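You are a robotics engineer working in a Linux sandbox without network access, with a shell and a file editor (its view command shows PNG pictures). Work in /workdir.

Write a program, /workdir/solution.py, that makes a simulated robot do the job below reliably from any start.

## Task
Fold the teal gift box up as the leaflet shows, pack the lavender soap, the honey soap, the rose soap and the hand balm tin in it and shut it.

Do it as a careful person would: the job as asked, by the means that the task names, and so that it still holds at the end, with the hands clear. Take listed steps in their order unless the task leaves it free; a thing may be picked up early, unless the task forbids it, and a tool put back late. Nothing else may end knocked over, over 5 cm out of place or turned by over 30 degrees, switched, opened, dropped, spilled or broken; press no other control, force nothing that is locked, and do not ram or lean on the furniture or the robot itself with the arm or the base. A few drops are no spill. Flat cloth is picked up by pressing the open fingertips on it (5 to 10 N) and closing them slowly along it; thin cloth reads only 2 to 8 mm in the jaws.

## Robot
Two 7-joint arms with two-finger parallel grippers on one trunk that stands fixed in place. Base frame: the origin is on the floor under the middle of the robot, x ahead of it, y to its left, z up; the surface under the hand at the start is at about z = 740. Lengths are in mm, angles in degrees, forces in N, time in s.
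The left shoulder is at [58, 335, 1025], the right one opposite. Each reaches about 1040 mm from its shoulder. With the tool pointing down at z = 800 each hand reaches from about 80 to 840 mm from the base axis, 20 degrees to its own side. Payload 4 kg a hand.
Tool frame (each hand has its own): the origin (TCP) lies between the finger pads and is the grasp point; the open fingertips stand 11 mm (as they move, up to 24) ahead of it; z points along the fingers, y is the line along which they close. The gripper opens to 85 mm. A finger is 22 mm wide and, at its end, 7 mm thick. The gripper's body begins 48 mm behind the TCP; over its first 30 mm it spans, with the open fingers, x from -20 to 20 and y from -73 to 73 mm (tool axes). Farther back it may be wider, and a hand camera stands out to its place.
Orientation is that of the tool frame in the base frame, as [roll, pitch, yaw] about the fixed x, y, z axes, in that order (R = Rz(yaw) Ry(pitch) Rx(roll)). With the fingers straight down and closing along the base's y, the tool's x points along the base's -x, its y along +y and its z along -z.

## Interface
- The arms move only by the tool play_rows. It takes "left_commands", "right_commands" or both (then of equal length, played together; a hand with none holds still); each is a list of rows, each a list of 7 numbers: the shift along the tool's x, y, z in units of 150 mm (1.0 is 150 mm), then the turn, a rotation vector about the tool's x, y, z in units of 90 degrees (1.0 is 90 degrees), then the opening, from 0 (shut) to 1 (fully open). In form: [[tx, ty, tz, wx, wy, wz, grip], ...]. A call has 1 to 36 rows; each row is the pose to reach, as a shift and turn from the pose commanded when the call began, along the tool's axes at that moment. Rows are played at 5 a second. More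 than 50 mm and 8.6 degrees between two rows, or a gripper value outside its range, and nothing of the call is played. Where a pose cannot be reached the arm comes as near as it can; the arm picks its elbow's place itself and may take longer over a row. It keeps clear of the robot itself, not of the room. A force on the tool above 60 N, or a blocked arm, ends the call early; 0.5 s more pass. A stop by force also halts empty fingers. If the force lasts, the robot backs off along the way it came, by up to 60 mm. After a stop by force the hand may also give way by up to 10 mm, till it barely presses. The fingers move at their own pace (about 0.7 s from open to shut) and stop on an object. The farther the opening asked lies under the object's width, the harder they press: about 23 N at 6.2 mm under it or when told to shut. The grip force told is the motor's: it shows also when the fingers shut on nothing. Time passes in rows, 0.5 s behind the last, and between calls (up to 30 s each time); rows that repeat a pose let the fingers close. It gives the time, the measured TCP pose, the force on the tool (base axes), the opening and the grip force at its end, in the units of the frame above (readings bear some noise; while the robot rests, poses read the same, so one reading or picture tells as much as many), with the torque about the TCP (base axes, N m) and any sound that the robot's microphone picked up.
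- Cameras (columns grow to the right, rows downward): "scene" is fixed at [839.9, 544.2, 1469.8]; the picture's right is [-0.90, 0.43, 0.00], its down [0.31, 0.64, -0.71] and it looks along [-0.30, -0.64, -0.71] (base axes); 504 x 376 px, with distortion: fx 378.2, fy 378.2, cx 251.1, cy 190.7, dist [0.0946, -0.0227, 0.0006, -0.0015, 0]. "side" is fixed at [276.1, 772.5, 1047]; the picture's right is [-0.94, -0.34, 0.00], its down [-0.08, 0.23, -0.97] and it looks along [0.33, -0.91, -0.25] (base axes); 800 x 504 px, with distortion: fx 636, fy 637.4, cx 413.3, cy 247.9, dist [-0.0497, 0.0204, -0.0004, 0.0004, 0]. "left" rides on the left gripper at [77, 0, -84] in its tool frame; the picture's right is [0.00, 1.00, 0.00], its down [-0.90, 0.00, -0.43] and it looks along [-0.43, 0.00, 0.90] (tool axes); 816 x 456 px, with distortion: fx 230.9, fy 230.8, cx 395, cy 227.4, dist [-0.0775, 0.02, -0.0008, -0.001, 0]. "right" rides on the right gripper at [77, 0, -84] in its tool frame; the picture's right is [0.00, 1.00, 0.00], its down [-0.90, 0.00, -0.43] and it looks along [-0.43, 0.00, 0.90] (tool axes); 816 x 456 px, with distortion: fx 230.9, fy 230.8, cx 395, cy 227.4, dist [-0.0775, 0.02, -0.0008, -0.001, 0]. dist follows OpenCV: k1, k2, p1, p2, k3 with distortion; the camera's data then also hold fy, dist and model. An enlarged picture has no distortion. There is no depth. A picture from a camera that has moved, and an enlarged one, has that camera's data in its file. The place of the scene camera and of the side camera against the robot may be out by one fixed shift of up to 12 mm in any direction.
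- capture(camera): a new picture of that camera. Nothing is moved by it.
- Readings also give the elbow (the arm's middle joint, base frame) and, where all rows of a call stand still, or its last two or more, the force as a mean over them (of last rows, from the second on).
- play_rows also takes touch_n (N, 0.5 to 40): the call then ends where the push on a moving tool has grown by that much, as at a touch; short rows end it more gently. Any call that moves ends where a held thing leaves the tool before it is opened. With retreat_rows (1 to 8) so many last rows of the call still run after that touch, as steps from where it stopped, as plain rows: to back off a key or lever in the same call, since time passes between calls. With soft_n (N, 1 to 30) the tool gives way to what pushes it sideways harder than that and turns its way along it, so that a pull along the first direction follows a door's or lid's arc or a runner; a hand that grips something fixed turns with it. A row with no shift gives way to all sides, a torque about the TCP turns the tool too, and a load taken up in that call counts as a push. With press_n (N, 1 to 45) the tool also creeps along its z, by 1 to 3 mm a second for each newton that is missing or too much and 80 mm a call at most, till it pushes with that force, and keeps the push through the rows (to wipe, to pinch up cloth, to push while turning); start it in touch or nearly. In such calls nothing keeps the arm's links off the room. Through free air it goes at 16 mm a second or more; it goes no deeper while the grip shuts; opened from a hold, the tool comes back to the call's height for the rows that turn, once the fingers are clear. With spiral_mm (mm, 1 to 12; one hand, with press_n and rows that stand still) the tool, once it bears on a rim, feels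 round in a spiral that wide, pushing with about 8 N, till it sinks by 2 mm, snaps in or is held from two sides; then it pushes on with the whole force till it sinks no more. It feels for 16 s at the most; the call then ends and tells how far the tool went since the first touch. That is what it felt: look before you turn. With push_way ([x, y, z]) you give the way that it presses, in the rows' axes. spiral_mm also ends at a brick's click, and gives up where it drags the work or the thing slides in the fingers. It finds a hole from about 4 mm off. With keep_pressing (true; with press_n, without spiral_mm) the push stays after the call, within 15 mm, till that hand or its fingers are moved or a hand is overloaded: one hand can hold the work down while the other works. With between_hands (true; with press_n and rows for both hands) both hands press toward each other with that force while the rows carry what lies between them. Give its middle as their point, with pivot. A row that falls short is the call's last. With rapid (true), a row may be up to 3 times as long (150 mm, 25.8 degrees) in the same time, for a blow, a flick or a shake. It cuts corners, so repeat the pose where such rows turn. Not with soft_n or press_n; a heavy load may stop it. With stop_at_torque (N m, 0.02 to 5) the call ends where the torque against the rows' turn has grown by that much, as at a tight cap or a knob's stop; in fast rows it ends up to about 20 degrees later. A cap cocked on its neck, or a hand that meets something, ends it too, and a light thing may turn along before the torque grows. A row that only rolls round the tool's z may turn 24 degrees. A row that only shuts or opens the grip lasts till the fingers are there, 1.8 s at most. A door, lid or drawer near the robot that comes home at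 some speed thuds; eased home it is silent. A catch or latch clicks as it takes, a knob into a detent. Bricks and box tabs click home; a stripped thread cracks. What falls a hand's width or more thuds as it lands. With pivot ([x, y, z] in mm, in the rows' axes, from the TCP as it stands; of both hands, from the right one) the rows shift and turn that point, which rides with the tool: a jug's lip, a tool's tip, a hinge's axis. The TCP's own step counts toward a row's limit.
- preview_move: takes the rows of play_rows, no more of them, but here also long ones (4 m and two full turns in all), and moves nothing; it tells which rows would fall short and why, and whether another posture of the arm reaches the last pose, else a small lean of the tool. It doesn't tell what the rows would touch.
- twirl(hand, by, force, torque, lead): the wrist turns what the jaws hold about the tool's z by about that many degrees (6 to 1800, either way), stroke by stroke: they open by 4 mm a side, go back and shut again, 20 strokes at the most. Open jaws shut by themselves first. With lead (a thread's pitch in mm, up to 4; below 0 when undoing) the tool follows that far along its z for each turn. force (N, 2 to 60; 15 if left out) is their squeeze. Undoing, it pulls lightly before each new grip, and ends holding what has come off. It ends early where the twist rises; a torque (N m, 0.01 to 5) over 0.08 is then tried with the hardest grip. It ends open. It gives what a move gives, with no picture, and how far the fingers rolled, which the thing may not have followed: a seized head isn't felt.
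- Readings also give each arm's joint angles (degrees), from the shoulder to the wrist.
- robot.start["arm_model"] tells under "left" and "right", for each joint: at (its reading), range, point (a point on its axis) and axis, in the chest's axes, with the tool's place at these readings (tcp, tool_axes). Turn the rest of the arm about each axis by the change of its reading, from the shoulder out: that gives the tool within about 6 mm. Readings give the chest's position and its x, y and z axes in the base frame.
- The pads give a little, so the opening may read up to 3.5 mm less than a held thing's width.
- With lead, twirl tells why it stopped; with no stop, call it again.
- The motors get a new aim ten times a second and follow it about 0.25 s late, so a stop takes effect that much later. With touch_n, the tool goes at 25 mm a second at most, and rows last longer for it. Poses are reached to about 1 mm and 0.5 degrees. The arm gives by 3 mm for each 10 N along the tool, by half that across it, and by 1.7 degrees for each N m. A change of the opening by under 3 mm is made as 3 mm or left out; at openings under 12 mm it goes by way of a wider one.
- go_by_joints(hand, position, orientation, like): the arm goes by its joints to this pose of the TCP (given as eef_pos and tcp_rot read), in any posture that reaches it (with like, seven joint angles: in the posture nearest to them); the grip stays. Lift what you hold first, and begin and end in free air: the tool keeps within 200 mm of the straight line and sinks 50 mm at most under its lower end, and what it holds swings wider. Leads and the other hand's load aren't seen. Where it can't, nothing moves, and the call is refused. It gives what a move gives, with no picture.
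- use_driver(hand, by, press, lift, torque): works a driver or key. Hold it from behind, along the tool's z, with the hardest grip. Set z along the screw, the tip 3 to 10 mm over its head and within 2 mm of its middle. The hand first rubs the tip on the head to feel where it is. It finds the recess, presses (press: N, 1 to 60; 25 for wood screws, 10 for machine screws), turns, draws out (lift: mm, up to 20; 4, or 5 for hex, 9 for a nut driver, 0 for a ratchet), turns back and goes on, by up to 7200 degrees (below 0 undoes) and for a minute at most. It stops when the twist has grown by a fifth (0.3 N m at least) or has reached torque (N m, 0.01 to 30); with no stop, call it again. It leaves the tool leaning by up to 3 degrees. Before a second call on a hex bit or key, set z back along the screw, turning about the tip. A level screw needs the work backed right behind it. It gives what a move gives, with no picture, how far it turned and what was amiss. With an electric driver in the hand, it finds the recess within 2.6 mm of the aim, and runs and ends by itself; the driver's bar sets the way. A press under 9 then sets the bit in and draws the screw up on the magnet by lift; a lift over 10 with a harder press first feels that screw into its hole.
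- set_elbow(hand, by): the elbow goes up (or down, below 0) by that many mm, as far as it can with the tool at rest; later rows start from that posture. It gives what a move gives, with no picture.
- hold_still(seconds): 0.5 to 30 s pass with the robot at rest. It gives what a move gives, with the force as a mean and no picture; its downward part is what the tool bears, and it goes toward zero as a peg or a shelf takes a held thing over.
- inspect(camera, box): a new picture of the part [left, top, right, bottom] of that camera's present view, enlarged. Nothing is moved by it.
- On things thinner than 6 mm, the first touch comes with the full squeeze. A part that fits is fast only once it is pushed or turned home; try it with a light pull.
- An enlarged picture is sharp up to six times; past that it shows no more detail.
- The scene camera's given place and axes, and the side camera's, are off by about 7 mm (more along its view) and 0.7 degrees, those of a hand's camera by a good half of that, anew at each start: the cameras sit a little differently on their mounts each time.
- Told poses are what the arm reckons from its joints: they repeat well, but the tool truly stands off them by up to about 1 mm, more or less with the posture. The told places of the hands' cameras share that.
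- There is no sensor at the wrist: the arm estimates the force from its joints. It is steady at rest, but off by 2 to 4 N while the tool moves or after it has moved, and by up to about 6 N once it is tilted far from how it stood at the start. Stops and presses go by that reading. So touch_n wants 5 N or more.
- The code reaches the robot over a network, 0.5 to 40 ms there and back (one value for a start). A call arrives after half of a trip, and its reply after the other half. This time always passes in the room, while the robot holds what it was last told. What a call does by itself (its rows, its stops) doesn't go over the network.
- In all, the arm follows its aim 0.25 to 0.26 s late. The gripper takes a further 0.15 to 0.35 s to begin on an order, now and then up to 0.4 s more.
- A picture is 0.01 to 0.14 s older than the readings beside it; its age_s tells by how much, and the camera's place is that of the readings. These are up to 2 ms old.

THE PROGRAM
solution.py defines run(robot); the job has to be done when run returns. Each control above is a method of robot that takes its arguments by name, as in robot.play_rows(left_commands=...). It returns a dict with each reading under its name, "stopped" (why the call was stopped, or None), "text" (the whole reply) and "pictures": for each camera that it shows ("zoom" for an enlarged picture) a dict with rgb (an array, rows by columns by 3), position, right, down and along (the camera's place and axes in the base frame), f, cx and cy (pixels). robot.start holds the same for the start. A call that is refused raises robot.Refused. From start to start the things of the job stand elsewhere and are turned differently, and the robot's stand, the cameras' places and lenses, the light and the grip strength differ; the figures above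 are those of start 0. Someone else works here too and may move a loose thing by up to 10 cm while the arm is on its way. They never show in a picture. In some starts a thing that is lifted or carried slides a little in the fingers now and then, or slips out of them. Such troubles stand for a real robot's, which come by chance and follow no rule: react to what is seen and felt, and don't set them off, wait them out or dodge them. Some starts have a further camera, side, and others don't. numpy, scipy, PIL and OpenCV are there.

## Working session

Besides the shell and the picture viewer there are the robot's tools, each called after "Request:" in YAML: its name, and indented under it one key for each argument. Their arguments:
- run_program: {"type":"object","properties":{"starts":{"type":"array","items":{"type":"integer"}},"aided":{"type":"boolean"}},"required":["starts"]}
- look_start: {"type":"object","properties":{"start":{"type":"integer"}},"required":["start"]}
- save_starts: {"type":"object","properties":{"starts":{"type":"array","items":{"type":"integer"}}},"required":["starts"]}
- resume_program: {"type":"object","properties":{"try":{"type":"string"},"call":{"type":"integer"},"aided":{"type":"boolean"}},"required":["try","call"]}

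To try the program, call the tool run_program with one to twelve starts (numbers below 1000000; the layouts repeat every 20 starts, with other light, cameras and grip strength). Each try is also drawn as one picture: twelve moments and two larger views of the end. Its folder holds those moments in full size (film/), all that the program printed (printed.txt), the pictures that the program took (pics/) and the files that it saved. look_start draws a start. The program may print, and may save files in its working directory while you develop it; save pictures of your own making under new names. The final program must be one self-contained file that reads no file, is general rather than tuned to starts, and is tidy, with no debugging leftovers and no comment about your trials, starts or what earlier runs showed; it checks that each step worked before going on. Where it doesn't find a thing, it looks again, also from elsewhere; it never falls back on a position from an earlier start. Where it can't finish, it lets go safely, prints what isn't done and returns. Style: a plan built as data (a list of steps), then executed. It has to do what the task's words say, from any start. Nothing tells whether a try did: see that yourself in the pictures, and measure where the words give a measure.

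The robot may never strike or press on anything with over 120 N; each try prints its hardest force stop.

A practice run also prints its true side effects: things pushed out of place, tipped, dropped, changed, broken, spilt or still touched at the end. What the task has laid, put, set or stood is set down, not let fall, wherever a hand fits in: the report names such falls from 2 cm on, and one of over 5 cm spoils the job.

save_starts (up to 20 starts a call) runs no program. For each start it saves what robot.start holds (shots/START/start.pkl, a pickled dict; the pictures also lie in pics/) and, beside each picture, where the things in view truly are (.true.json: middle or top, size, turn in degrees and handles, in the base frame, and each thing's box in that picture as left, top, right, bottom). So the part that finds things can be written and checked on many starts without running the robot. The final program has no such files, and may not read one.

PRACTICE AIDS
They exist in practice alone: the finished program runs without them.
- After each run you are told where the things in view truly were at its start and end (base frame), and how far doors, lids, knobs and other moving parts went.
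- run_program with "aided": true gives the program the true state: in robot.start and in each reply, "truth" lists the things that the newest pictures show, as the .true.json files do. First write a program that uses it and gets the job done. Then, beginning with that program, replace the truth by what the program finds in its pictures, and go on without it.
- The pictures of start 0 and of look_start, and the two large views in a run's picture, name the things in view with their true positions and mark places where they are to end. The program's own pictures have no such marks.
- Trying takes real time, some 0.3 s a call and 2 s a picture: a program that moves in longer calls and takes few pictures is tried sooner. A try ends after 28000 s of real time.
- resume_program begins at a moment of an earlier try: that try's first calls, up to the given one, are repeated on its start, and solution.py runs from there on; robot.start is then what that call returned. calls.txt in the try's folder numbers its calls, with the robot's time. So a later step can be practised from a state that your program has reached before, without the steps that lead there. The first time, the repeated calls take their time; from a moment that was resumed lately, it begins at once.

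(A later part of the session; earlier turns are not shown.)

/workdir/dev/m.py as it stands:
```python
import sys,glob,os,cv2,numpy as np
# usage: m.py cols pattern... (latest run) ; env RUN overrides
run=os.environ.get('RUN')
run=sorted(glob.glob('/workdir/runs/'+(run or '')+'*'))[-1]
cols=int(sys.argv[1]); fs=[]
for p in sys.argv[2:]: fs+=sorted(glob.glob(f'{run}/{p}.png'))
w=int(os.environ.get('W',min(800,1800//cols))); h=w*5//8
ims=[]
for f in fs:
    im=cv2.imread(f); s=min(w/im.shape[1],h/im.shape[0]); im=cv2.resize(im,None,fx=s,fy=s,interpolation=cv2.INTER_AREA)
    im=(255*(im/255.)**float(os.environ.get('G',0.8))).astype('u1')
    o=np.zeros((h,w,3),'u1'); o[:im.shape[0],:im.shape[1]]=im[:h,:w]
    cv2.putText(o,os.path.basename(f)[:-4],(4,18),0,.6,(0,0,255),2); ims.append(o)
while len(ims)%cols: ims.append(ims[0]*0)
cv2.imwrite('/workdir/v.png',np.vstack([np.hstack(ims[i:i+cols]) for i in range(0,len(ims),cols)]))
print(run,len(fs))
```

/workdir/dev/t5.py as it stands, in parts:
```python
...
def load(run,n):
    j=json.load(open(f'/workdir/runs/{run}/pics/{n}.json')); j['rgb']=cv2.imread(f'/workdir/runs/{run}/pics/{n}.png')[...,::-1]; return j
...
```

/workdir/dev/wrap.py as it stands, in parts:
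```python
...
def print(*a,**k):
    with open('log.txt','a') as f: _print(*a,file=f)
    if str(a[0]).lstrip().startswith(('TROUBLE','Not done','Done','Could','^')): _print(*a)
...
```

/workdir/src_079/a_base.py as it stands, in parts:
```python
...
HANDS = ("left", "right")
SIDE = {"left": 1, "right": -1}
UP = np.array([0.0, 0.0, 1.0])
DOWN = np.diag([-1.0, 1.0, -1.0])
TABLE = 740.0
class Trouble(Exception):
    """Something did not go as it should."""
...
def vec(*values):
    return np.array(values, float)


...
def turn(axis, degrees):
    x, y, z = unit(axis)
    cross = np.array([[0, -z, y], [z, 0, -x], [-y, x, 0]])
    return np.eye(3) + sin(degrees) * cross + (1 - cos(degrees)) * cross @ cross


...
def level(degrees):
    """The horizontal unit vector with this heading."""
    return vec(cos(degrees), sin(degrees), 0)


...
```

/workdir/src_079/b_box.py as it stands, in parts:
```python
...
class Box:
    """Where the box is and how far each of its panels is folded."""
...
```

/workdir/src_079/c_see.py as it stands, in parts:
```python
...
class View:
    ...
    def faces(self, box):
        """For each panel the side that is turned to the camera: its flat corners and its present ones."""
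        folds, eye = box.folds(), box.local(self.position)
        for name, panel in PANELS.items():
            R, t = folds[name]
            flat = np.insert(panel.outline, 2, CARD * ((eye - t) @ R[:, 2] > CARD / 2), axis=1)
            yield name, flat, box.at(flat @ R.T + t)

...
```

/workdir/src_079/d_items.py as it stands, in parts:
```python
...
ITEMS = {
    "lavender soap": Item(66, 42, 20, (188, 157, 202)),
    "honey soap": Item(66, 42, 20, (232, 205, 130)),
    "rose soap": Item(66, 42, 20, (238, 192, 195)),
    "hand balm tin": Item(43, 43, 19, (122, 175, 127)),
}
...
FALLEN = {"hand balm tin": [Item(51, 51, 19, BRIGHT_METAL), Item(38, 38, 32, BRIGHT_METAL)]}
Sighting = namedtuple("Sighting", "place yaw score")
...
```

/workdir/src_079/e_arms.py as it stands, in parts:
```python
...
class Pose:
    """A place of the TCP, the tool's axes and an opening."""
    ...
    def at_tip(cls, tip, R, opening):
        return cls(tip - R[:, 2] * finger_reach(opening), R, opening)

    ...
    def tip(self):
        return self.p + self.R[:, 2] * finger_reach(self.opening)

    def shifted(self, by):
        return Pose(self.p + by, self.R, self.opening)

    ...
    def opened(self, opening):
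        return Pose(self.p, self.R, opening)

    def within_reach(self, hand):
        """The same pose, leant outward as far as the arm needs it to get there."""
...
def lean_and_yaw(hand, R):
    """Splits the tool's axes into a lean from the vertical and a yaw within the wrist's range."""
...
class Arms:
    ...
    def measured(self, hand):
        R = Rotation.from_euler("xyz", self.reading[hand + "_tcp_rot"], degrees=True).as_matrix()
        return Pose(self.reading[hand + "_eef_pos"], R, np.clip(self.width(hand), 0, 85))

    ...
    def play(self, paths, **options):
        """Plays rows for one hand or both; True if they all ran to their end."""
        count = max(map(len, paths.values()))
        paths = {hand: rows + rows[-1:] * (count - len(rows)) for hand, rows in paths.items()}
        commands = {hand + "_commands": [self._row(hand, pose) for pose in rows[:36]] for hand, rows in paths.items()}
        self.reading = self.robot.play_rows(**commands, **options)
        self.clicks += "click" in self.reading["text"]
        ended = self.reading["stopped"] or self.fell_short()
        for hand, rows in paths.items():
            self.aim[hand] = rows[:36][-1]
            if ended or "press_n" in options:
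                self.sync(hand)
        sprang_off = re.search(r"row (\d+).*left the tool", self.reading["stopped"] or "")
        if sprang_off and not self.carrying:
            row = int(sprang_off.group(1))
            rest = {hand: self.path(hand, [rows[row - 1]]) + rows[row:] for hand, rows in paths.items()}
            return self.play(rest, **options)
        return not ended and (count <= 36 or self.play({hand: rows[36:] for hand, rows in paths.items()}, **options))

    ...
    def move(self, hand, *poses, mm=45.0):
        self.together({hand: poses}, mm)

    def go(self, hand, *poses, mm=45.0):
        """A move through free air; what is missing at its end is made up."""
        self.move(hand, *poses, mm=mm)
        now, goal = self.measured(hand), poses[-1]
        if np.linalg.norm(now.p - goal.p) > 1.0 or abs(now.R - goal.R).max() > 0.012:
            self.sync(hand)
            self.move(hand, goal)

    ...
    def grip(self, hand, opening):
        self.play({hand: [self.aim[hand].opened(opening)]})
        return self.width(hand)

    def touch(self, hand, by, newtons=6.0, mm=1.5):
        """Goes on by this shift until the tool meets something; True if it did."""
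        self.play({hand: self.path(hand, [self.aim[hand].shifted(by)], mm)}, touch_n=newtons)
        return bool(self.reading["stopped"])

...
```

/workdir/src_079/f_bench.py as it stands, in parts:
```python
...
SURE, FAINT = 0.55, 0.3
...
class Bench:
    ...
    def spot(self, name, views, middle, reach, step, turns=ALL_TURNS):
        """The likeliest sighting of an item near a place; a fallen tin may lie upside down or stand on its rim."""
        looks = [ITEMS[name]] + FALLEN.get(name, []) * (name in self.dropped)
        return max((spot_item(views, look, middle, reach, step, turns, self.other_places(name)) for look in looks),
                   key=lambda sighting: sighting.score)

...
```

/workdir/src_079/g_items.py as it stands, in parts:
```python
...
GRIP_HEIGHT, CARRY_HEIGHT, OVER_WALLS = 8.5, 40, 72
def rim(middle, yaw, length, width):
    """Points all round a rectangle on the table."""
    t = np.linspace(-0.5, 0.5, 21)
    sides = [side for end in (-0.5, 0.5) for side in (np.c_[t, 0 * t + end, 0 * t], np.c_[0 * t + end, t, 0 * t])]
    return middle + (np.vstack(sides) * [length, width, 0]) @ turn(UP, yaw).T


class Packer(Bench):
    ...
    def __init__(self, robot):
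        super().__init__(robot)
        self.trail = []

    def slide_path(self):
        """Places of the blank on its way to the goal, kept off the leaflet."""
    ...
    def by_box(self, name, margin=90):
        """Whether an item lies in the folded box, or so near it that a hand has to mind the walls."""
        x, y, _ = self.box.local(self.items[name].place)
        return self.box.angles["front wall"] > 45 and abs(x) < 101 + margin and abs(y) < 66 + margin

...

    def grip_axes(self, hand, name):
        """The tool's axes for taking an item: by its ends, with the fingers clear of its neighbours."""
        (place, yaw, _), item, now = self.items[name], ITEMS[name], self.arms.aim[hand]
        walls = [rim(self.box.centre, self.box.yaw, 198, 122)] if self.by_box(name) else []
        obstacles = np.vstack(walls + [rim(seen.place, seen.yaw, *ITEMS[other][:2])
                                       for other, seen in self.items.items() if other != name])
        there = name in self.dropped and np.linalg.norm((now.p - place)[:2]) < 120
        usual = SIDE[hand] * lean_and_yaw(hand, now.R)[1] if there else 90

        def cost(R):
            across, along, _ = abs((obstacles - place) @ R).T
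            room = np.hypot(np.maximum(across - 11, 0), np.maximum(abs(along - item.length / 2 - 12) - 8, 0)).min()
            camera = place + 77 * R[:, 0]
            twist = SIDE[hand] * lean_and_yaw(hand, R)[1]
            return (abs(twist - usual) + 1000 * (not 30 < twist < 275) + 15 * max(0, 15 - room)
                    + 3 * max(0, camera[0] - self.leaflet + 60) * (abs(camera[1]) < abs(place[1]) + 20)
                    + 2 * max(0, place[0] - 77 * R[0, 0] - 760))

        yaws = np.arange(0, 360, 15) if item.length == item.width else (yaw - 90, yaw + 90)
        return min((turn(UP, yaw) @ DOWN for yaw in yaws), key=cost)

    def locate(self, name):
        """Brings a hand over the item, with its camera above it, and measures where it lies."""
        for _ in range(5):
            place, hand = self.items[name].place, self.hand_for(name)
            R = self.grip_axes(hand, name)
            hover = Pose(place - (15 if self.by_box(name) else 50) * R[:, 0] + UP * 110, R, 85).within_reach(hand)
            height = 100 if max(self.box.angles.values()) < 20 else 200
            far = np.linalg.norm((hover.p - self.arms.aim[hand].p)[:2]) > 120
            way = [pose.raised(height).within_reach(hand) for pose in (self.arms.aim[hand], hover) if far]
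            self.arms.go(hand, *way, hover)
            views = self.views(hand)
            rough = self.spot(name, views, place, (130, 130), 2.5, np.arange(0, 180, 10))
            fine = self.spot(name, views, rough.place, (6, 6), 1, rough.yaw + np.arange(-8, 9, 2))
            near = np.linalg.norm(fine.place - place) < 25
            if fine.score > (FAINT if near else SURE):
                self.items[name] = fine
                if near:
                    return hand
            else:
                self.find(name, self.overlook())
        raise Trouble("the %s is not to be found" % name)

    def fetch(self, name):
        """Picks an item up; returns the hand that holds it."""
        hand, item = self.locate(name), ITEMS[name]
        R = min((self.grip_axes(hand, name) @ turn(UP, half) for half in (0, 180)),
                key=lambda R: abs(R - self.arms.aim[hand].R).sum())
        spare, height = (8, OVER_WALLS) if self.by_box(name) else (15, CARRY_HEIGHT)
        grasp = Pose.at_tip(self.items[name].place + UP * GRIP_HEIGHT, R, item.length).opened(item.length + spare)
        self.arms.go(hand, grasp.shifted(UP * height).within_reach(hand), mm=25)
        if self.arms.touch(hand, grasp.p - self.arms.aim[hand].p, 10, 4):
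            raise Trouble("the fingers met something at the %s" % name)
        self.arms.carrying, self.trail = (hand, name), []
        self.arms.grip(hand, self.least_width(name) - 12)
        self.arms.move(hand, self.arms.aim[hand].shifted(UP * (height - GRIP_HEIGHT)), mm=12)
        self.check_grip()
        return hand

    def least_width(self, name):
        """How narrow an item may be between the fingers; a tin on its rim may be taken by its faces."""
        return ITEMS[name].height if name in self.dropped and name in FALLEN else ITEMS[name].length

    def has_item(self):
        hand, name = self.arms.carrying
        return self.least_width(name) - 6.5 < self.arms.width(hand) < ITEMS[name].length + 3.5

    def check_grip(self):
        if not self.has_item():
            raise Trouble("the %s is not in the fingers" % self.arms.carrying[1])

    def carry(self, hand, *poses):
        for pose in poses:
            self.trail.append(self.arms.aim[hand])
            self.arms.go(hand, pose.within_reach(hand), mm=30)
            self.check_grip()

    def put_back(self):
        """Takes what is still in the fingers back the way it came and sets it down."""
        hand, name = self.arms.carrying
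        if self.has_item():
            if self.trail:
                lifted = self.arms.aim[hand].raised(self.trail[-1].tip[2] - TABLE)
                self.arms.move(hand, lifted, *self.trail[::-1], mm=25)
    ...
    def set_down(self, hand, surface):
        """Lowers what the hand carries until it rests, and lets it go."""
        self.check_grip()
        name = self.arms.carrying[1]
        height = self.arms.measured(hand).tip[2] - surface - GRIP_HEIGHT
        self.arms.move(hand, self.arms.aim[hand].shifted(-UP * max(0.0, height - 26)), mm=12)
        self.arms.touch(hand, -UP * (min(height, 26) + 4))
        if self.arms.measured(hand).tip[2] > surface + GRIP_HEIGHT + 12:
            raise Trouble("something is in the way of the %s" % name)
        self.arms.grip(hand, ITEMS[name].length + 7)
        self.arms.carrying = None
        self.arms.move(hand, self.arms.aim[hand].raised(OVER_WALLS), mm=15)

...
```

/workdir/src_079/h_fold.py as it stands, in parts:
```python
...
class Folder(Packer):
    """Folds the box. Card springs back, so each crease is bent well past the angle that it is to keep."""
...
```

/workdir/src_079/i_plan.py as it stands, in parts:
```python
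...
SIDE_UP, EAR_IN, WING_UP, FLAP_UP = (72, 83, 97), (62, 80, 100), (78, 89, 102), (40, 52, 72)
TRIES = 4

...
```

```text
truly, parts that move: teal gift box lid turns from 90 (shut) to 0 (open) degrees: -0 at the start, -0.5 to 93.3 on the way, 93.3 at the end; teal gift box lid flap turns from 90 (shut) to 0 (open) degrees: 0 at the start, 0 to 107.8 on the way, 86.4 at the end; teal gift box right lid wing turns from 90 (shut) to 0 (open) degrees: 0 at the start, 0 to 153.9 on the way, 89.1 at the end; teal gift box back wall turns from 90 (shut) to 0 (open) degrees: -0 at the start, -0.1 to 90.5 on the way, 87.4 at the end; teal gift box left front ear turns from 90 (shut) to 0 (open) degrees: -0 at the start, -39.2 to 139.2 on the way, 89.6 at the end; teal gift box right back ear turns from 90 (shut) to 0 (open) degrees: 0 at the start, -27.4 to 145.4 on the way, 89.4 at the end; teal gift box wall top turns from 90 (shut) to 0 (open) degrees: -0 at the start, -0.1 to 97.2 on the way, 90.4 at the end; teal gift box inner wall turns from 90 (shut) to 0 (open) degrees: -0 at the start, -0 to 109.5 on the way, 88.8 at the end
Could not pack the lavender soap: a move was cut short: stopped in row 3 (left hand): the held thing left the tool; the commanded pose is now the measured one.
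Done: the box is folded, packed and shut.

start 1018: the program ran to its end; ended at 765 s after 393 calls; force stops 0; side effects: none; picture: runs/080_start1018/film.png
truly, at the start (base frame, mm): teal gift box middle [526.0, -11.0, 741.0], turned -41.0 degrees; lavender soap middle [555.0, 409.0, 750.0], turned 63.0 degrees; teal gift box inside top [527.0, -10.0, 743.0], turned -41.0 degrees; honey soap middle [382.0, 352.0, 750.0], turned -72.0 degrees; rose soap middle [456.0, -384.0, 750.0], turned -79.0 degrees; hand balm tin middle [494.0, -291.0, 749.0], turned -136.0 degrees; teal gift box left lid wing middle [556.0, 200.0, 741.0], turned to 0.0 degrees (shut 90.0, open 0.0); teal gift box left back ear middle [490.0, 139.0, 741.0], turned to 0.0 degrees (shut 90.0, open 0.0); teal gift box right front ear middle [561.0, -163.0, 741.0], turned to -0.0 degrees (shut 90.0, open 0.0); teal gift box inner wall middle [432.0, -121.0, 741.0], turned to -0.0 degrees (shut 90.0, open 0.0); teal gift box wall top middle [449.0, -101.0, 741.0], turned to -0.0 degrees (shut 90.0, open 0.0); teal gift box front wall middle [467.0, -80.0, 741.0], turned to -0.0 degrees (shut 90.0, open 0.0); teal gift box left side middle [431.0, 71.0, 741.0], turned to 0.0 degrees (shut 90.0, open 0.0); teal gift box lid middle [641.0, 123.0, 741.0], turned to -0.0 degrees (shut 90.0, open 0.0); teal gift box right side middle [622.0, -93.0, 741.0], turned to 0.0 degrees (shut 90.0, open 0.0); teal gift box back wall middle [585.0, 58.0, 741.0], turned to -0.0 degrees (shut 90.0, open 0.0)
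truly, at the end (base frame, mm): teal gift box middle [515.0, -35.0, 741.0], turned -2.0 degrees; lavender soap middle [472.0, -5.0, 753.0], turned -2.0 degrees; teal gift box inside top [515.0, -33.0, 743.0], turned -2.0 degrees; honey soap middle [561.0, -11.0, 753.0], turned 177.0 degrees; rose soap middle [472.0, -56.0, 753.0], turned -2.0 degrees; hand balm tin middle [559.0, -59.0, 752.0], turned -136.0 degrees; teal gift box lid middle [515.0, -28.0, 789.0], turned to 93.1 degrees (shut 90.0, open 0.0); teal gift box back wall middle [518.0, 33.0, 766.0], turned to 87.4 degrees (shut 90.0, open 0.0); teal gift box wall top middle [512.0, -99.0, 790.0], turned to 90.6 degrees (shut 90.0, open 0.0); teal gift box right back ear middle [592.0, 25.0, 766.0], turned to 89.4 degrees (shut 90.0, open 0.0); teal gift box left back ear middle [443.0, 32.0, 766.0], turned to 89.4 degrees (shut 90.0, open 0.0); teal gift box front wall middle [512.0, -102.0, 766.0], turned to 89.4 degrees (shut 90.0, open 0.0); teal gift box lid flap middle [513.0, -90.0, 769.0], turned to 86.5 degrees (shut 90.0, open 0.0); teal gift box inner wall middle [512.0, -95.0, 766.0], turned to 88.6 degrees (shut 90.0, open 0.0); teal gift box right lid wing middle [612.0, -35.0, 771.0], turned to 89.6 degrees (shut 90.0, open 0.0); teal gift box left lid wing middle [418.0, -26.0, 771.0], turned to 88.3 degrees (shut 90.0, open 0.0)
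truly, parts that move: teal gift box left lid wing turns from 90 (shut) to 0 (open) degrees: 0 at the start, 0 to 151.8 on the way, 88.3 at the end; teal gift box left back ear turns from 90 (shut) to 0 (open) degrees: 0 at the start, -36.8 to 144.4 on the way, 89.4 at the end; teal gift box right front ear turns from 90 (shut) to 0 (open) degrees: -0 at the start, -21.9 to 140.2 on the way, 89.6 at the end; teal gift box inner wall turns from 90 (shut) to 0 (open) degrees: -0 at the start, -0 to 109 on the way, 88.6 at the end; teal gift box wall top turns from 90 (shut) to 0 (open) degrees: -0 at the start, -0 to 98.2 on the way, 90.6 at the end; teal gift box front wall turns from 90 (shut) to 0 (open) degrees: -0 at the start, -0 to 92.8 on the way, 89.4 at the end; teal gift box left side turns from 90 (shut) to 0 (open) degrees: 0 at the start, 0 to 148.2 on the way, 89.3 at the end; teal gift box lid turns from 90 (shut) to 0 (open) degrees: -0 at the start, -0.4 to 93.1 on the way, 93.1 at the end
Could not pack the hand balm tin: the hand balm tin is not in the fingers.
Done: the box is folded, packed and shut.

start 1030: the program ran to its end; ended at 760 s after 401 calls; force stops 0; side effects: none; picture: runs/080_start1030/film.png
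truly, at the start (base frame, mm): teal gift box middle [523.0, -77.0, 741.0], turned 37.0 degrees; lavender soap middle [647.0, 265.0, 750.0], turned 173.0 degrees; teal gift box inside top [522.0, -76.0, 743.0], turned 37.0 degrees; honey soap middle [526.0, 297.0, 750.0], turned 158.0 degrees; rose soap middle [592.0, -441.0, 750.0], turned -148.0 degrees; hand balm tin middle [535.0, -345.0, 749.0], turned -91.0 degrees; teal gift box left front ear middle [479.0, -227.0, 741.0], turned to -0.0 degrees (shut 90.0, open 0.0); teal gift box right lid wing middle [506.0, 135.0, 741.0], turned to 0.0 degrees (shut 90.0, open 0.0); teal gift box right back ear middle [568.0, 71.0, 741.0], turned to 0.0 degrees (shut 90.0, open 0.0); teal gift box left side middle [423.0, -153.0, 741.0], turned to 0.0 degrees (shut 90.0, open 0.0); teal gift box lid middle [416.0, 63.0, 741.0], turned to -0.0 degrees (shut 90.0, open 0.0); teal gift box wall top middle [594.0, -171.0, 741.0], turned to -0.0 degrees (shut 90.0, open 0.0); teal gift box inner wall middle [611.0, -192.0, 741.0], turned to -0.0 degrees (shut 90.0, open 0.0); teal gift box front wall middle [578.0, -149.0, 741.0], turned to -0.0 degrees (shut 90.0, open 0.0); teal gift box lid flap middle [367.0, 128.0, 741.0], turned to 0.0 degrees (shut 90.0, open 0.0); teal gift box back wall middle [468.0, -5.0, 741.0], turned to -0.0 degrees (shut 90.0, open 0.0)
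truly, at the end (base frame, mm): teal gift box middle [518.0, -33.0, 741.0], turned 3.0 degrees; lavender soap middle [472.0, -8.0, 753.0], turned -176.0 degrees; teal gift box inside top [518.0, -32.0, 743.0], turned 3.0 degrees; honey soap middle [561.0, -3.0, 753.0], turned -177.0 degrees; rose soap middle [475.0, -59.0, 753.0], turned -177.0 degrees; hand balm tin middle [564.0, -55.0, 752.0], turned -88.0 degrees; teal gift box lid middle [518.0, -26.0, 790.0], turned to 92.5 degrees (shut 90.0, open 0.0); teal gift box back wall middle [514.0, 34.0, 766.0], turned to 87.3 degrees (shut 90.0, open 0.0); teal gift box wall top middle [522.0, -97.0, 790.0], turned to 88.9 degrees (shut 90.0, open 0.0); teal gift box right back ear middle [589.0, 35.0, 766.0], turned to 89.4 degrees (shut 90.0, open 0.0); teal gift box left back ear middle [439.0, 25.0, 766.0], turned to 89.4 degrees (shut 90.0, open 0.0); teal gift box front wall middle [522.0, -100.0, 766.0], turned to 89.4 degrees (shut 90.0, open 0.0); teal gift box lid flap middle [521.0, -88.0, 770.0], turned to 87.1 degrees (shut 90.0, open 0.0); teal gift box inner wall middle [522.0, -93.0, 766.0], turned to 90.2 degrees (shut 90.0, open 0.0); teal gift box right lid wing middle [615.0, -23.0, 772.0], turned to 89.1 degrees (shut 90.0, open 0.0); teal gift box left lid wing middle [421.0, -35.0, 772.0], turned to 89.3 degrees (shut 90.0, open 0.0)
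truly, parts that move: teal gift box left front ear turns from 90 (shut) to 0 (open) degrees: -0 at the start, -39.7 to 139.7 on the way, 89.6 at the end; teal gift box right lid wing turns from 90 (shut) to 0 (open) degrees: 0 at the start, 0 to 154 on the way, 89.1 at the end; teal gift box right back ear turns from 90 (shut) to 0 (open) degrees: 0 at the start, -22.3 to 146.5 on the way, 89.4 at the end; teal gift box left side turns from 90 (shut) to 0 (open) degrees: 0 at the start, 0 to 148.9 on the way, 89.2 at the end; teal gift box lid turns from 90 (shut) to 0 (open) degrees: -0 at the start, -0.4 to 92.5 on the way, 92.5 at the end; teal gift box wall top turns from 90 (shut) to 0 (open) degrees: -0 at the start, -0 to 98 on the way, 88.9 at the end; teal gift box inner wall turns from 90 (shut) to 0 (open) degrees: -0 at the start, -0 to 109.7 on the way, 90.2 at the end; teal gift box front wall turns from 90 (shut) to 0 (open) degrees: -0 at the start, -0 to 92.4 on the way, 89.4 at the end
Done: the box is folded, packed and shut.

start 1043: the program ran to its end; ended at 779 s after 399 calls; force stops 0; side effects: none; picture: runs/080_start1043/film.png
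truly, at the start (base frame, mm): teal gift box middle [383.0, 221.0, 741.0], turned -158.0 degrees; lavender soap middle [600.0, 456.0, 750.0], turned 30.0 degrees; teal gift box inside top [383.0, 220.0, 743.0], turned -158.0 degrees; honey soap middle [317.0, 418.0, 750.0], turned 149.0 degrees; rose soap middle [695.0, -134.0, 750.0], turned 6.0 degrees; hand balm tin middle [486.0, -169.0, 749.0], turned 22.0 degrees; teal gift box right lid wing middle [344.0, 12.0, 741.0], turned to 0.0 degrees (shut 90.0, open 0.0); teal gift box lid flap middle [480.0, -17.0, 741.0], turned to 0.0 degrees (shut 90.0, open 0.0); teal gift box lid middle [449.0, 58.0, 741.0], turned to 0.0 degrees (shut 90.0, open 0.0); teal gift box right back ear middle [301.0, 90.0, 741.0], turned to 0.0 degrees (shut 90.0, open 0.0); teal gift box back wall middle [417.0, 137.0, 741.0], turned to -0.0 degrees (shut 90.0, open 0.0); teal gift box left front ear middle [464.0, 354.0, 741.0], turned to -0.0 degrees (shut 90.0, open 0.0); teal gift box left lid wing middle [557.0, 99.0, 741.0], turned to 0.0 degrees (shut 90.0, open 0.0); teal gift box right side middle [266.0, 174.0, 741.0], turned to 0.0 degrees (shut 90.0, open 0.0); teal gift box left back ear middle [533.0, 185.0, 741.0], turned to 0.0 degrees (shut 90.0, open 0.0); teal gift box inner wall middle [328.0, 355.0, 741.0], turned to 0.0 degrees (shut 90.0, open 0.0)
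truly, at the end (base frame, mm): teal gift box middle [448.0, 42.0, 741.0], turned -179.0 degrees; lavender soap middle [403.0, 66.0, 753.0], turned 1.0 degrees; teal gift box inside top [448.0, 40.0, 743.0], turned -179.0 degrees; honey soap middle [492.0, 68.0, 753.0], turned -180.0 degrees; rose soap middle [404.0, 13.0, 753.0], turned -179.0 degrees; hand balm tin middle [492.0, 16.0, 752.0], turned 24.0 degrees; teal gift box lid middle [448.0, 35.0, 790.0], turned to 92.3 degrees (shut 90.0, open 0.0); teal gift box back wall middle [449.0, -26.0, 766.0], turned to 87.3 degrees (shut 90.0, open 0.0); teal gift box wall top middle [446.0, 105.0, 790.0], turned to 89.3 degrees (shut 90.0, open 0.0); teal gift box left back ear middle [523.0, -20.0, 766.0], turned to 89.4 degrees (shut 90.0, open 0.0); teal gift box right back ear middle [374.0, -23.0, 766.0], turned to 89.4 degrees (shut 90.0, open 0.0); teal gift box front wall middle [446.0, 109.0, 766.0], turned to 89.4 degrees (shut 90.0, open 0.0); teal gift box lid flap middle [447.0, 97.0, 771.0], turned to 87.2 degrees (shut 90.0, open 0.0); teal gift box inner wall middle [446.0, 101.0, 766.0], turned to 89.8 degrees (shut 90.0, open 0.0); teal gift box left lid wing middle [545.0, 40.0, 772.0], turned to 89.7 degrees (shut 90.0, open 0.0); teal gift box right lid wing middle [351.0, 36.0, 772.0], turned to 89.2 degrees (shut 90.0, open 0.0)
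truly, parts that move: teal gift box right lid wing turns from 90 (shut) to 0 (open) degrees: 0 at the start, 0 to 154.1 on the way, 89.2 at the end; teal gift box lid flap turns from 90 (shut) to 0 (open) degrees: 0 at the start, 0 to 106.1 on the way, 87.2 at the end; teal gift box lid turns from 90 (shut) to 0 (open) degrees: 0 at the start, -0.5 to 92.3 on the way, 92.3 at the end; teal gift box right back ear turns from 90 (shut) to 0 (open) degrees: 0 at the start, -33.2 to 144.7 on the way, 89.4 at the end; teal gift box back wall turns from 90 (shut) to 0 (open) degrees: -0 at the start, -0.1 to 90.5 on the way, 87.3 at the end; teal gift box left front ear turns from 90 (shut) to 0 (open) degrees: -0 at the start, -27.4 to 138.5 on the way, 89.6 at the end; teal gift box left lid wing turns from 90 (shut) to 0 (open) degrees: 0 at the start, 0 to 154.6 on the way, 89.7 at the end; teal gift box right side turns from 90 (shut) to 0 (open) degrees: 0 at the start, 0 to 148.1 on the way, 89.2 at the end
Done: the box is folded, packed and shut.

start 1067: the program ran to its end; ended at 767 s after 415 calls; force stops 0; side effects: none; picture: runs/080_start1067/film.png
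truly, at the start (base frame, mm): teal gift box middle [512.0, 55.0, 741.0], turned -15.0 degrees; lavender soap middle [395.0, 343.0, 750.0], turned 36.0 degrees; teal gift box inside top [512.0, 57.0, 743.0], turned -15.0 degrees; honey soap middle [514.0, 407.0, 750.0], turned -170.0 degrees; rose soap middle [529.0, -238.0, 750.0], turned -13.0 degrees; hand balm tin middle [614.0, -308.0, 749.0], turned -78.0 degrees; teal gift box left lid wing middle [449.0, 258.0, 741.0], turned to 0.0 degrees (shut 90.0, open 0.0); teal gift box lid middle [559.0, 225.0, 741.0], turned to -0.0 degrees (shut 90.0, open 0.0); teal gift box left back ear middle [415.0, 176.0, 741.0], turned to 0.0 degrees (shut 90.0, open 0.0); teal gift box lid flap middle [580.0, 303.0, 741.0], turned to 0.0 degrees (shut 90.0, open 0.0); teal gift box back wall middle [536.0, 143.0, 741.0], turned to -0.0 degrees (shut 90.0, open 0.0); teal gift box inner wall middle [473.0, -85.0, 741.0], turned to -0.0 degrees (shut 90.0, open 0.0); teal gift box wall top middle [480.0, -59.0, 741.0], turned to -0.0 degrees (shut 90.0, open 0.0); teal gift box left side middle [391.0, 89.0, 741.0], turned to 0.0 degrees (shut 90.0, open 0.0); teal gift box right front ear middle [608.0, -67.0, 741.0], turned to -0.0 degrees (shut 90.0, open 0.0); teal gift box front wall middle [488.0, -32.0, 741.0], turned to -0.0 degrees (shut 90.0, open 0.0)
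truly, at the end (base frame, mm): teal gift box middle [462.0, -29.0, 741.0], turned 0.0 degrees; lavender soap middle [418.0, -1.0, 753.0], turned -1.0 degrees; teal gift box inside top [462.0, -27.0, 743.0], turned 0.0 degrees; honey soap middle [506.0, -2.0, 753.0], turned 180.0 degrees; rose soap middle [419.0, -53.0, 753.0], turned 0.0 degrees; hand balm tin middle [506.0, -52.0, 752.0], turned -78.0 degrees; teal gift box lid middle [462.0, -22.0, 789.0], turned to 92.9 degrees (shut 90.0, open 0.0); teal gift box back wall middle [462.0, 39.0, 766.0], turned to 87.4 degrees (shut 90.0, open 0.0); teal gift box wall top middle [462.0, -93.0, 790.0], turned to 89.9 degrees (shut 90.0, open 0.0); teal gift box left back ear middle [387.0, 34.0, 766.0], turned to 89.4 degrees (shut 90.0, open 0.0); teal gift box right back ear middle [537.0, 35.0, 766.0], turned to 89.4 degrees (shut 90.0, open 0.0); teal gift box front wall middle [462.0, -96.0, 766.0], turned to 89.4 degrees (shut 90.0, open 0.0); teal gift box lid flap middle [462.0, -84.0, 769.0], turned to 86.7 degrees (shut 90.0, open 0.0); teal gift box inner wall middle [462.0, -89.0, 766.0], turned to 89.3 degrees (shut 90.0, open 0.0); teal gift box left lid wing middle [365.0, -25.0, 771.0], turned to 89.4 degrees (shut 90.0, open 0.0); teal gift box right lid wing middle [559.0, -24.0, 771.0], turned to 89.4 degrees (shut 90.0, open 0.0)
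truly, parts that move: teal gift box left lid wing turns from 90 (shut) to 0 (open) degrees: 0 at the start, 0 to 153.9 on the way, 89.4 at the end; teal gift box lid turns from 90 (shut) to 0 (open) degrees: -0 at the start, -0.5 to 92.9 on the way, 92.9 at the end; teal gift box left back ear turns from 90 (shut) to 0 (open) degrees: 0 at the start, -33.5 to 144.9 on the way, 89.4 at the end; teal gift box lid flap turns from 90 (shut) to 0 (open) degrees: 0 at the start, 0 to 104.9 on the way, 86.7 at the end; teal gift box back wall turns from 90 (shut) to 0 (open) degrees: -0 at the start, -0.1 to 90.5 on the way, 87.4 at the end; teal gift box inner wall turns from 90 (shut) to 0 (open) degrees: -0 at the start, -0 to 109.5 on the way, 89.3 at the end; teal gift box wall top turns from 90 (shut) to 0 (open) degrees: -0 at the start, -0 to 98 on the way, 89.9 at the end; teal gift box left side turns from 90 (shut) to 0 (open) degrees: 0 at the start, 0 to 148.2 on the way, 89.2 at the end
Could not make room for the box: the lavender soap is not in the fingers.
Could not pack the lavender soap: a move was cut short: stopped in row 1 (left hand): the held thing left the tool; the commanded pose is now the measured one.
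Done: the box is folded, packed and shut.
```

```bash
cd /workdir; ls runs/080_start862/pics | grep png | tail -12 | tr '\n' ' '; tail -52 runs/080_start862/calls.txt | tr '\n' ';' | sed 's/play_rows/p/g; s/capture/c/g; s/ s / /g'; cd runs/080_start862/pics; L=$(ls *_left.png | tail -6 | sed 's/.png//; s/^/pics\//'); cd /workdir; RUN=080_start862 W=600 python dev/m.py 3 $L; for f in $L; do python -c "
import json,numpy as np;j=json.load(open('runs/080_start862/$f.json'));print('$f',np.round(j['position']),np.round(j['right'],2))"; done
```

```text
315_right.png 322_left.png 323_right.png 328_left.png 329_right.png 346_left.png 347_right.png 353_left.png 366_left.png 368_left.png 379_left.png 390_left.png 301 591.5 c;302 593.0 p;303 594.7 p;304 598.2 p;305 601.7 p;306 602.5 p;307 602.5 c;308 603.8 p;309 606.3 p;310 607.5 p;311 608.6 p;312 610.0 p;313 611.2 p;314 613.0 p;315 614.2 p;316 614.9 p;317 616.5 p;318 617.9 p;319 618.0 c;320 619.4 p;321 619.5 c;322 620.7 p;323 623.3 p;324 625.1 p;325 626.0 p;326 626.8 p;327 628.7 p;328 629.8 p;329 630.6 p;330 632.1 p;331 633.1 p;332 633.1 c;333 634.4 p;334 636.9 p;335 638.6 p;336 639.6 p;337 640.5 p;338 642.4 p;339 643.4 p;340 644.1 p;341 645.7 p;342 647.1 p;343 647.1 c;344 648.4 p;345 651.0 p;346 653.0 p;347 654.0 p;348 654.9 p;349 656.9 p;350 658.0 p;351 658.8 p;352 660.6 p;/workdir/runs/080_start862 6
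pics/346_left [526. 269. 946.] [-1.    0.02  0.  ]
pics/353_left [470. 384. 935.] [-1.   -0.01 -0.  ]
pics/366_left [566. 350. 934.] [-0.83 -0.56 -0.  ]
pics/368_left [512. 368. 934.] [-0.99 -0.1   0.  ]
pics/379_left [510. 369. 934.] [-0.99 -0.1  -0.  ]
pics/390_left [518. 370. 934.] [-0.99 -0.1   0.  ]
```

View /workdir/v.png

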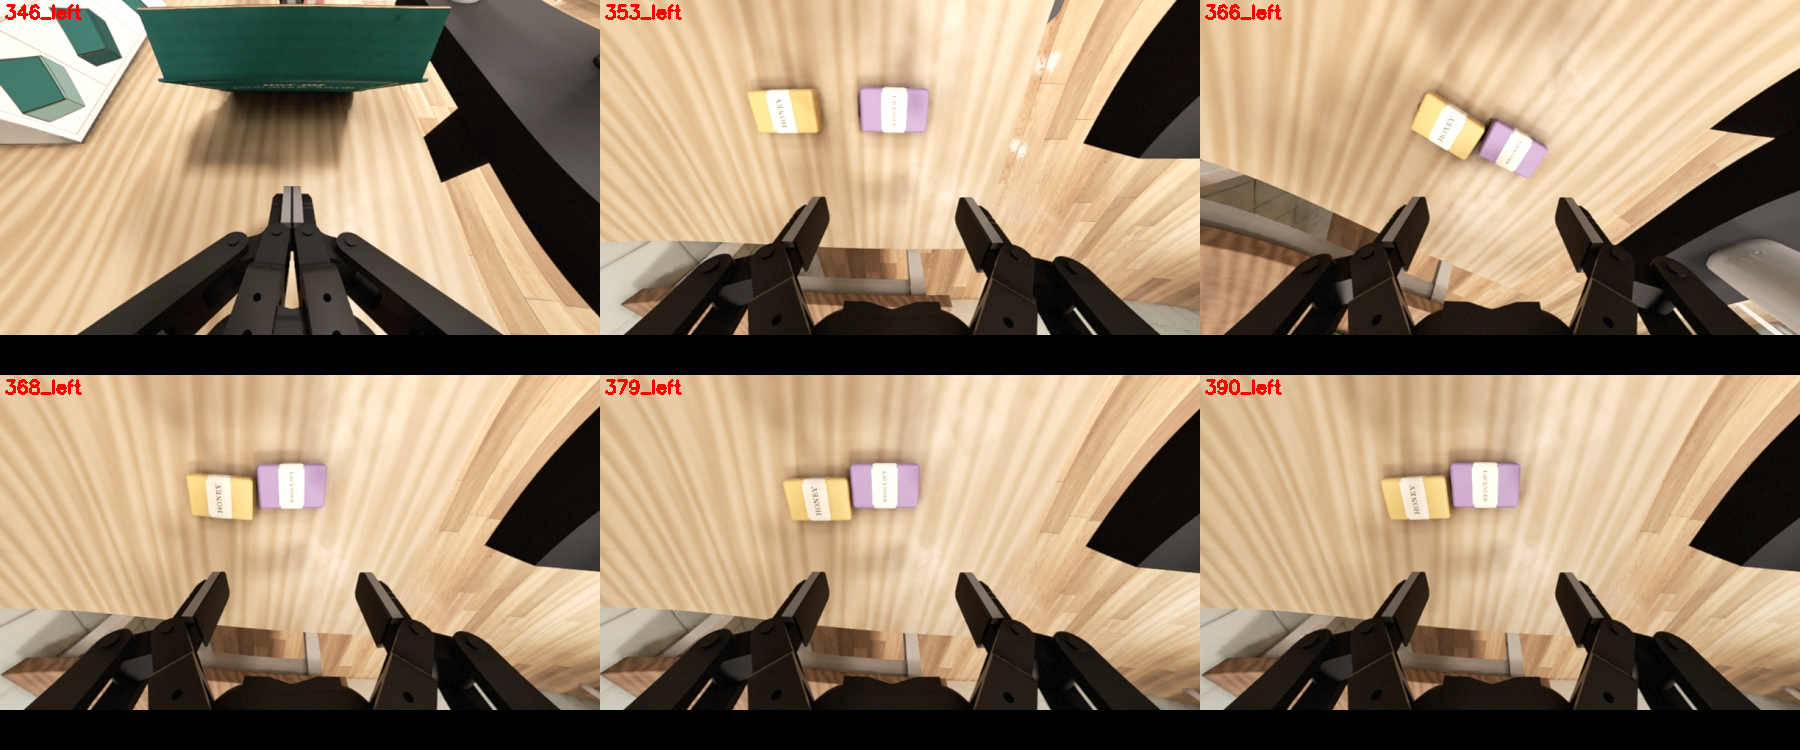

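```bash
cd /workdir; python - <<'E'
def sub(f,a,b):
    s=open(f).read(); assert s.count(a)==1,(f,a,s.count(a)); open(f,'w').write(s.replace(a,b))
f='src/g_items.py'
sub(f,'''        self.trail = []

    def slide_path''','''        self.trail, self.gripped = [], 0

    def slide_path''')
s=open(f).read()
a=s.index('    def grip_axes('); b=s.index('    def locate(')
s=s[:a]+'''    def obstacles(self, name):
        """Points round all that a finger may meet near an item."""
        walls = [rim(self.box.centre, self.box.yaw, 198, 122)] if self.by_box(name) else []
        return np.vstack(walls + [rim(seen.place, seen.yaw, *ITEMS[other][:2])
                                  for other, seen in self.items.items() if other != name])

    def finger_room(self, name, R, width):
        """How far the open fingers stay from all else, if they take the item over this width."""
        across, along, _ = abs((self.obstacles(name) - self.items[name].place) @ R).T
        return np.hypot(np.maximum(across - 11, 0), np.maximum(abs(along - width / 2 - 10) - 10, 0)).min()

    def grip_axes(self, hand, name, by_sides=False):
        """The tool's axes for taking an item by its ends or sides, with the fingers clear of its neighbours."""
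        (place, yaw, _), item, now = self.items[name], ITEMS[name], self.arms.aim[hand]
        width, facing = (item.width, yaw) if by_sides else (item.length, yaw - 90)
        there = name in self.dropped and np.linalg.norm((now.p - place)[:2]) < 120
        usual = SIDE[hand] * lean_and_yaw(hand, now.R)[1] if there else 90

        def cost(R):
            camera = place + 77 * R[:, 0]
            twist = SIDE[hand] * lean_and_yaw(hand, R)[1]
            return (abs(twist - usual) + 1000 * (not 30 < twist < 275)
                    + 15 * max(0, 15 - self.finger_room(name, R, width))
                    + 3 * max(0, camera[0] - self.leaflet + 60) * (abs(camera[1]) < abs(place[1]) + 20)
                    + 2 * max(0, place[0] - 77 * R[0, 0] - 760))

        yaws = np.arange(0, 360, 15) if item.length == item.width else (facing, facing + 180)
        return min((turn(UP, yaw) @ DOWN for yaw in yaws), key=cost)

    def see_neighbours(self, name, views):
        """Measures anew where the loose items next to this one lie."""
        place = self.items[name].place
        for other, known in self.items.items():
            if other != name and not self.by_box(other, 0) and np.linalg.norm(known.place - place) < 200:
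                seen = self.spot(other, views, place, (100, 100), 2.5)
                if seen.score > SURE:
                    self.items[other] = seen

'''+s[b:]
a=s.index('    def fetch('); b=s.index('    def check_grip(')
s=s[:a]+'''    def fetch(self, name):
        """Picks an item up by its ends; returns the hand that holds it."""
        hand, item = self.locate(name), ITEMS[name]
        blocked = self.finger_room(name, self.grip_axes(hand, name), item.length) == 0
        if blocked and item.length > item.width and not self.by_box(name, 0):
            self.move_clear(hand, name)
            hand = self.locate(name)
        R = min((self.grip_axes(hand, name) @ turn(UP, half) for half in (0, 180)),
                key=lambda R: abs(R - self.arms.aim[hand].R).sum())
        self.pick_up(hand, name, R, item.length)
        return hand

    def move_clear(self, hand, name):
        """Takes a soap by its sides and sets it down farther from what blocks its end."""
        sighting, obstacles = self.items[name], self.obstacles(name)
        shift = max((40 * level(way) for way in range(0, 360, 30)),
                    key=lambda shift: np.linalg.norm(obstacles - sighting.place - shift, axis=1).min())
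        self.pick_up(hand, name, self.grip_axes(hand, name, by_sides=True), ITEMS[name].width)
        self.carry(hand, self.arms.aim[hand].shifted(shift))
        self.set_down(hand, TABLE)
        self.items[name] = sighting._replace(place=sighting.place + shift)

    def pick_up(self, hand, name, R, width):
        """Grips an item where it is this wide, and lifts it."""
        spare, height = (8, OVER_WALLS) if self.by_box(name) else (15, CARRY_HEIGHT)
        grasp = Pose.at_tip(self.items[name].place + UP * GRIP_HEIGHT, R, width).opened(width + spare)
        self.arms.go(hand, grasp.shifted(UP * height).within_reach(hand), mm=25)
        if self.arms.touch(hand, grasp.p - self.arms.aim[hand].p, 10, 4):
            raise Trouble("the fingers met something at the %s" % name)
        self.arms.carrying, self.trail, self.gripped = (hand, name), [], width
        self.arms.grip(hand, self.least_width(name) - 12)
        self.arms.move(hand, self.arms.aim[hand].shifted(UP * (height - GRIP_HEIGHT)), mm=12)
        self.check_grip()

    def least_width(self, name):
        """How narrow an item may be between the fingers; a tin on its rim may be taken by its faces."""
        return ITEMS[name].height if name in self.dropped and name in FALLEN else self.gripped

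    def has_item(self):
        hand, name = self.arms.carrying
        return self.least_width(name) - 6.5 < self.arms.width(hand) < self.gripped + 3.5

'''+s[b:]
open(f,'w').write(s)
sub(f,'''                if near:
                    return hand
''','''                if near:
                    self.see_neighbours(name, views)
                    return hand
''')
sub(f,"self.arms.grip(hand, ITEMS[name].length + 7)","self.arms.grip(hand, self.gripped + 7)")
sub('src/i_plan.py',"TRIES = 4","TRIES = 5")
E
cat > dev/x10.py <<'E'
_dinit0=Folder.__init__
def _dinit10(J,robot):
    _dinit0(J,robot)
    for h in HANDS: J.arms.aim[h]=J.arms.measured(h)
    J.mounts={c:np.zeros(6) for c in J.mounts}
    J.items={'lavender soap':Sighting(vec(*J.arms.aim['left'].tip[:2],TABLE),0.,0.),'honey soap':Sighting(vec(571,410,TABLE),0.,1.),'rose soap':Sighting(vec(470,-290,TABLE),0.,1.),'hand balm tin':Sighting(vec(661,-359,TABLE),0.,1.)}
    J.dropped={'lavender soap':'left'}; J.held=None; J.box=Box((521,-31,740),-1,1,J.box.angles)
Folder.__init__=_dinit10
E
ls runs/066_start2/state23*; dev/mk.sh 'VERBOSE_STEPS=(23,)' runs/066_start2/state23_*.txt dev/x10.py
```

```text
runs/066_start2/state23_301.txt
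```

Request:
resume_program:
  try: "080_start862"
  call: 316
  aided: true

```text
start 862: the program ran to its end; ended at 851 s after 148 calls; force stops 0; side effects: none; picture: runs/081_start862/film.png
truly, at the start (base frame, mm): teal gift box middle [500.0, -7.0, 741.0], turned -51.0 degrees; lavender soap middle [454.0, 336.0, 750.0], turned 87.0 degrees; teal gift box inside top [501.0, -6.0, 743.0], turned -51.0 degrees; honey soap middle [561.0, 257.0, 750.0], turned -161.0 degrees; rose soap middle [458.0, -249.0, 750.0], turned 154.0 degrees; hand balm tin middle [661.0, -359.0, 749.0], turned 13.0 degrees; teal gift box right front ear middle [507.0, -162.0, 741.0], turned to -0.0 degrees (shut 90.0, open 0.0); teal gift box left back ear middle [491.0, 148.0, 741.0], turned to 0.0 degrees (shut 90.0, open 0.0); teal gift box left lid wing middle [566.0, 195.0, 741.0], turned to 0.0 degrees (shut 90.0, open 0.0); teal gift box right side middle [579.0, -104.0, 741.0], turned to 0.0 degrees (shut 90.0, open 0.0); teal gift box left side middle [420.0, 91.0, 741.0], turned to 0.0 degrees (shut 90.0, open 0.0); teal gift box inner wall middle [387.0, -98.0, 741.0], turned to -0.0 degrees (shut 90.0, open 0.0); teal gift box wall top middle [408.0, -81.0, 741.0], turned to -0.0 degrees (shut 90.0, open 0.0); teal gift box front wall middle [429.0, -64.0, 741.0], turned to -0.0 degrees (shut 90.0, open 0.0); teal gift box lid middle [637.0, 105.0, 741.0], turned to -0.0 degrees (shut 90.0, open 0.0); teal gift box back wall middle [570.0, 51.0, 741.0], turned to -0.0 degrees (shut 90.0, open 0.0)
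truly, at the end (base frame, mm): teal gift box middle [521.0, -30.0, 741.0], turned -1.0 degrees; lavender soap middle [482.0, 3.0, 753.0], turned -1.0 degrees; honey soap middle [569.0, -1.0, 753.0], turned 178.0 degrees; rose soap middle [478.0, -54.0, 753.0], turned 179.0 degrees; hand balm tin middle [563.0, -54.0, 752.0], turned 11.0 degrees; teal gift box lid middle [521.0, -23.0, 788.0], turned to 93.6 degrees (shut 90.0, open 0.0); teal gift box back wall middle [522.0, 37.0, 766.0], turned to 87.4 degrees (shut 90.0, open 0.0); teal gift box wall top middle [519.0, -94.0, 790.0], turned to 89.6 degrees (shut 90.0, open 0.0); teal gift box left back ear middle [447.0, 35.0, 766.0], turned to 89.4 degrees (shut 90.0, open 0.0); teal gift box right back ear middle [597.0, 32.0, 766.0], turned to 89.4 degrees (shut 90.0, open 0.0); teal gift box front wall middle [519.0, -97.0, 766.0], turned to 89.4 degrees (shut 90.0, open 0.0); teal gift box inner wall middle [520.0, -90.0, 766.0], turned to 89.6 degrees (shut 90.0, open 0.0); teal gift box lid flap middle [520.0, -86.0, 768.0], turned to 86.0 degrees (shut 90.0, open 0.0); teal gift box left lid wing middle [423.0, -24.0, 770.0], turned to 89.1 degrees (shut 90.0, open 0.0); teal gift box right lid wing middle [618.0, -27.0, 770.0], turned to 89.1 degrees (shut 90.0, open 0.0); teal gift box left front ear middle [447.0, -92.0, 766.0], turned to 89.6 degrees (shut 90.0, open 0.0)
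truly, parts that move: teal gift box right front ear turns from 90 (shut) to 0 (open) degrees: -0 at the start, -23.5 to 140.1 on the way, 89.6 at the end; teal gift box left back ear turns from 90 (shut) to 0 (open) degrees: 0 at the start, -38.1 to 144.4 on the way, 89.4 at the end; teal gift box left lid wing turns from 90 (shut) to 0 (open) degrees: 0 at the start, -0.2 to 153.3 on the way, 89.1 at the end; teal gift box right side turns from 90 (shut) to 0 (open) degrees: 0 at the start, 0 to 144.7 on the way, 89.2 at the end; teal gift box left side turns from 90 (shut) to 0 (open) degrees: 0 at the start, 0 to 149.2 on the way, 89.2 at the end; teal gift box inner wall turns from 90 (shut) to 0 (open) degrees: -0 at the start, -0 to 109.3 on the way, 89.6 at the end; teal gift box wall top turns from 90 (shut) to 0 (open) degrees: -0 at the start, -0 to 98.4 on the way, 89.6 at the end; teal gift box front wall turns from 90 (shut) to 0 (open) degrees: -0 at the start, -0 to 92.9 on the way, 89.4 at the end
Could not pack the honey soap: the honey soap is not in the fingers.
   ^ step 24 call #344
Could not pack the honey soap: a move was cut short: stopped in row 3 (left hand): the held thing left the tool; the commanded pose is now the measured one.
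   ^ step 24 call #357
Done: the box is folded, packed and shut.
```

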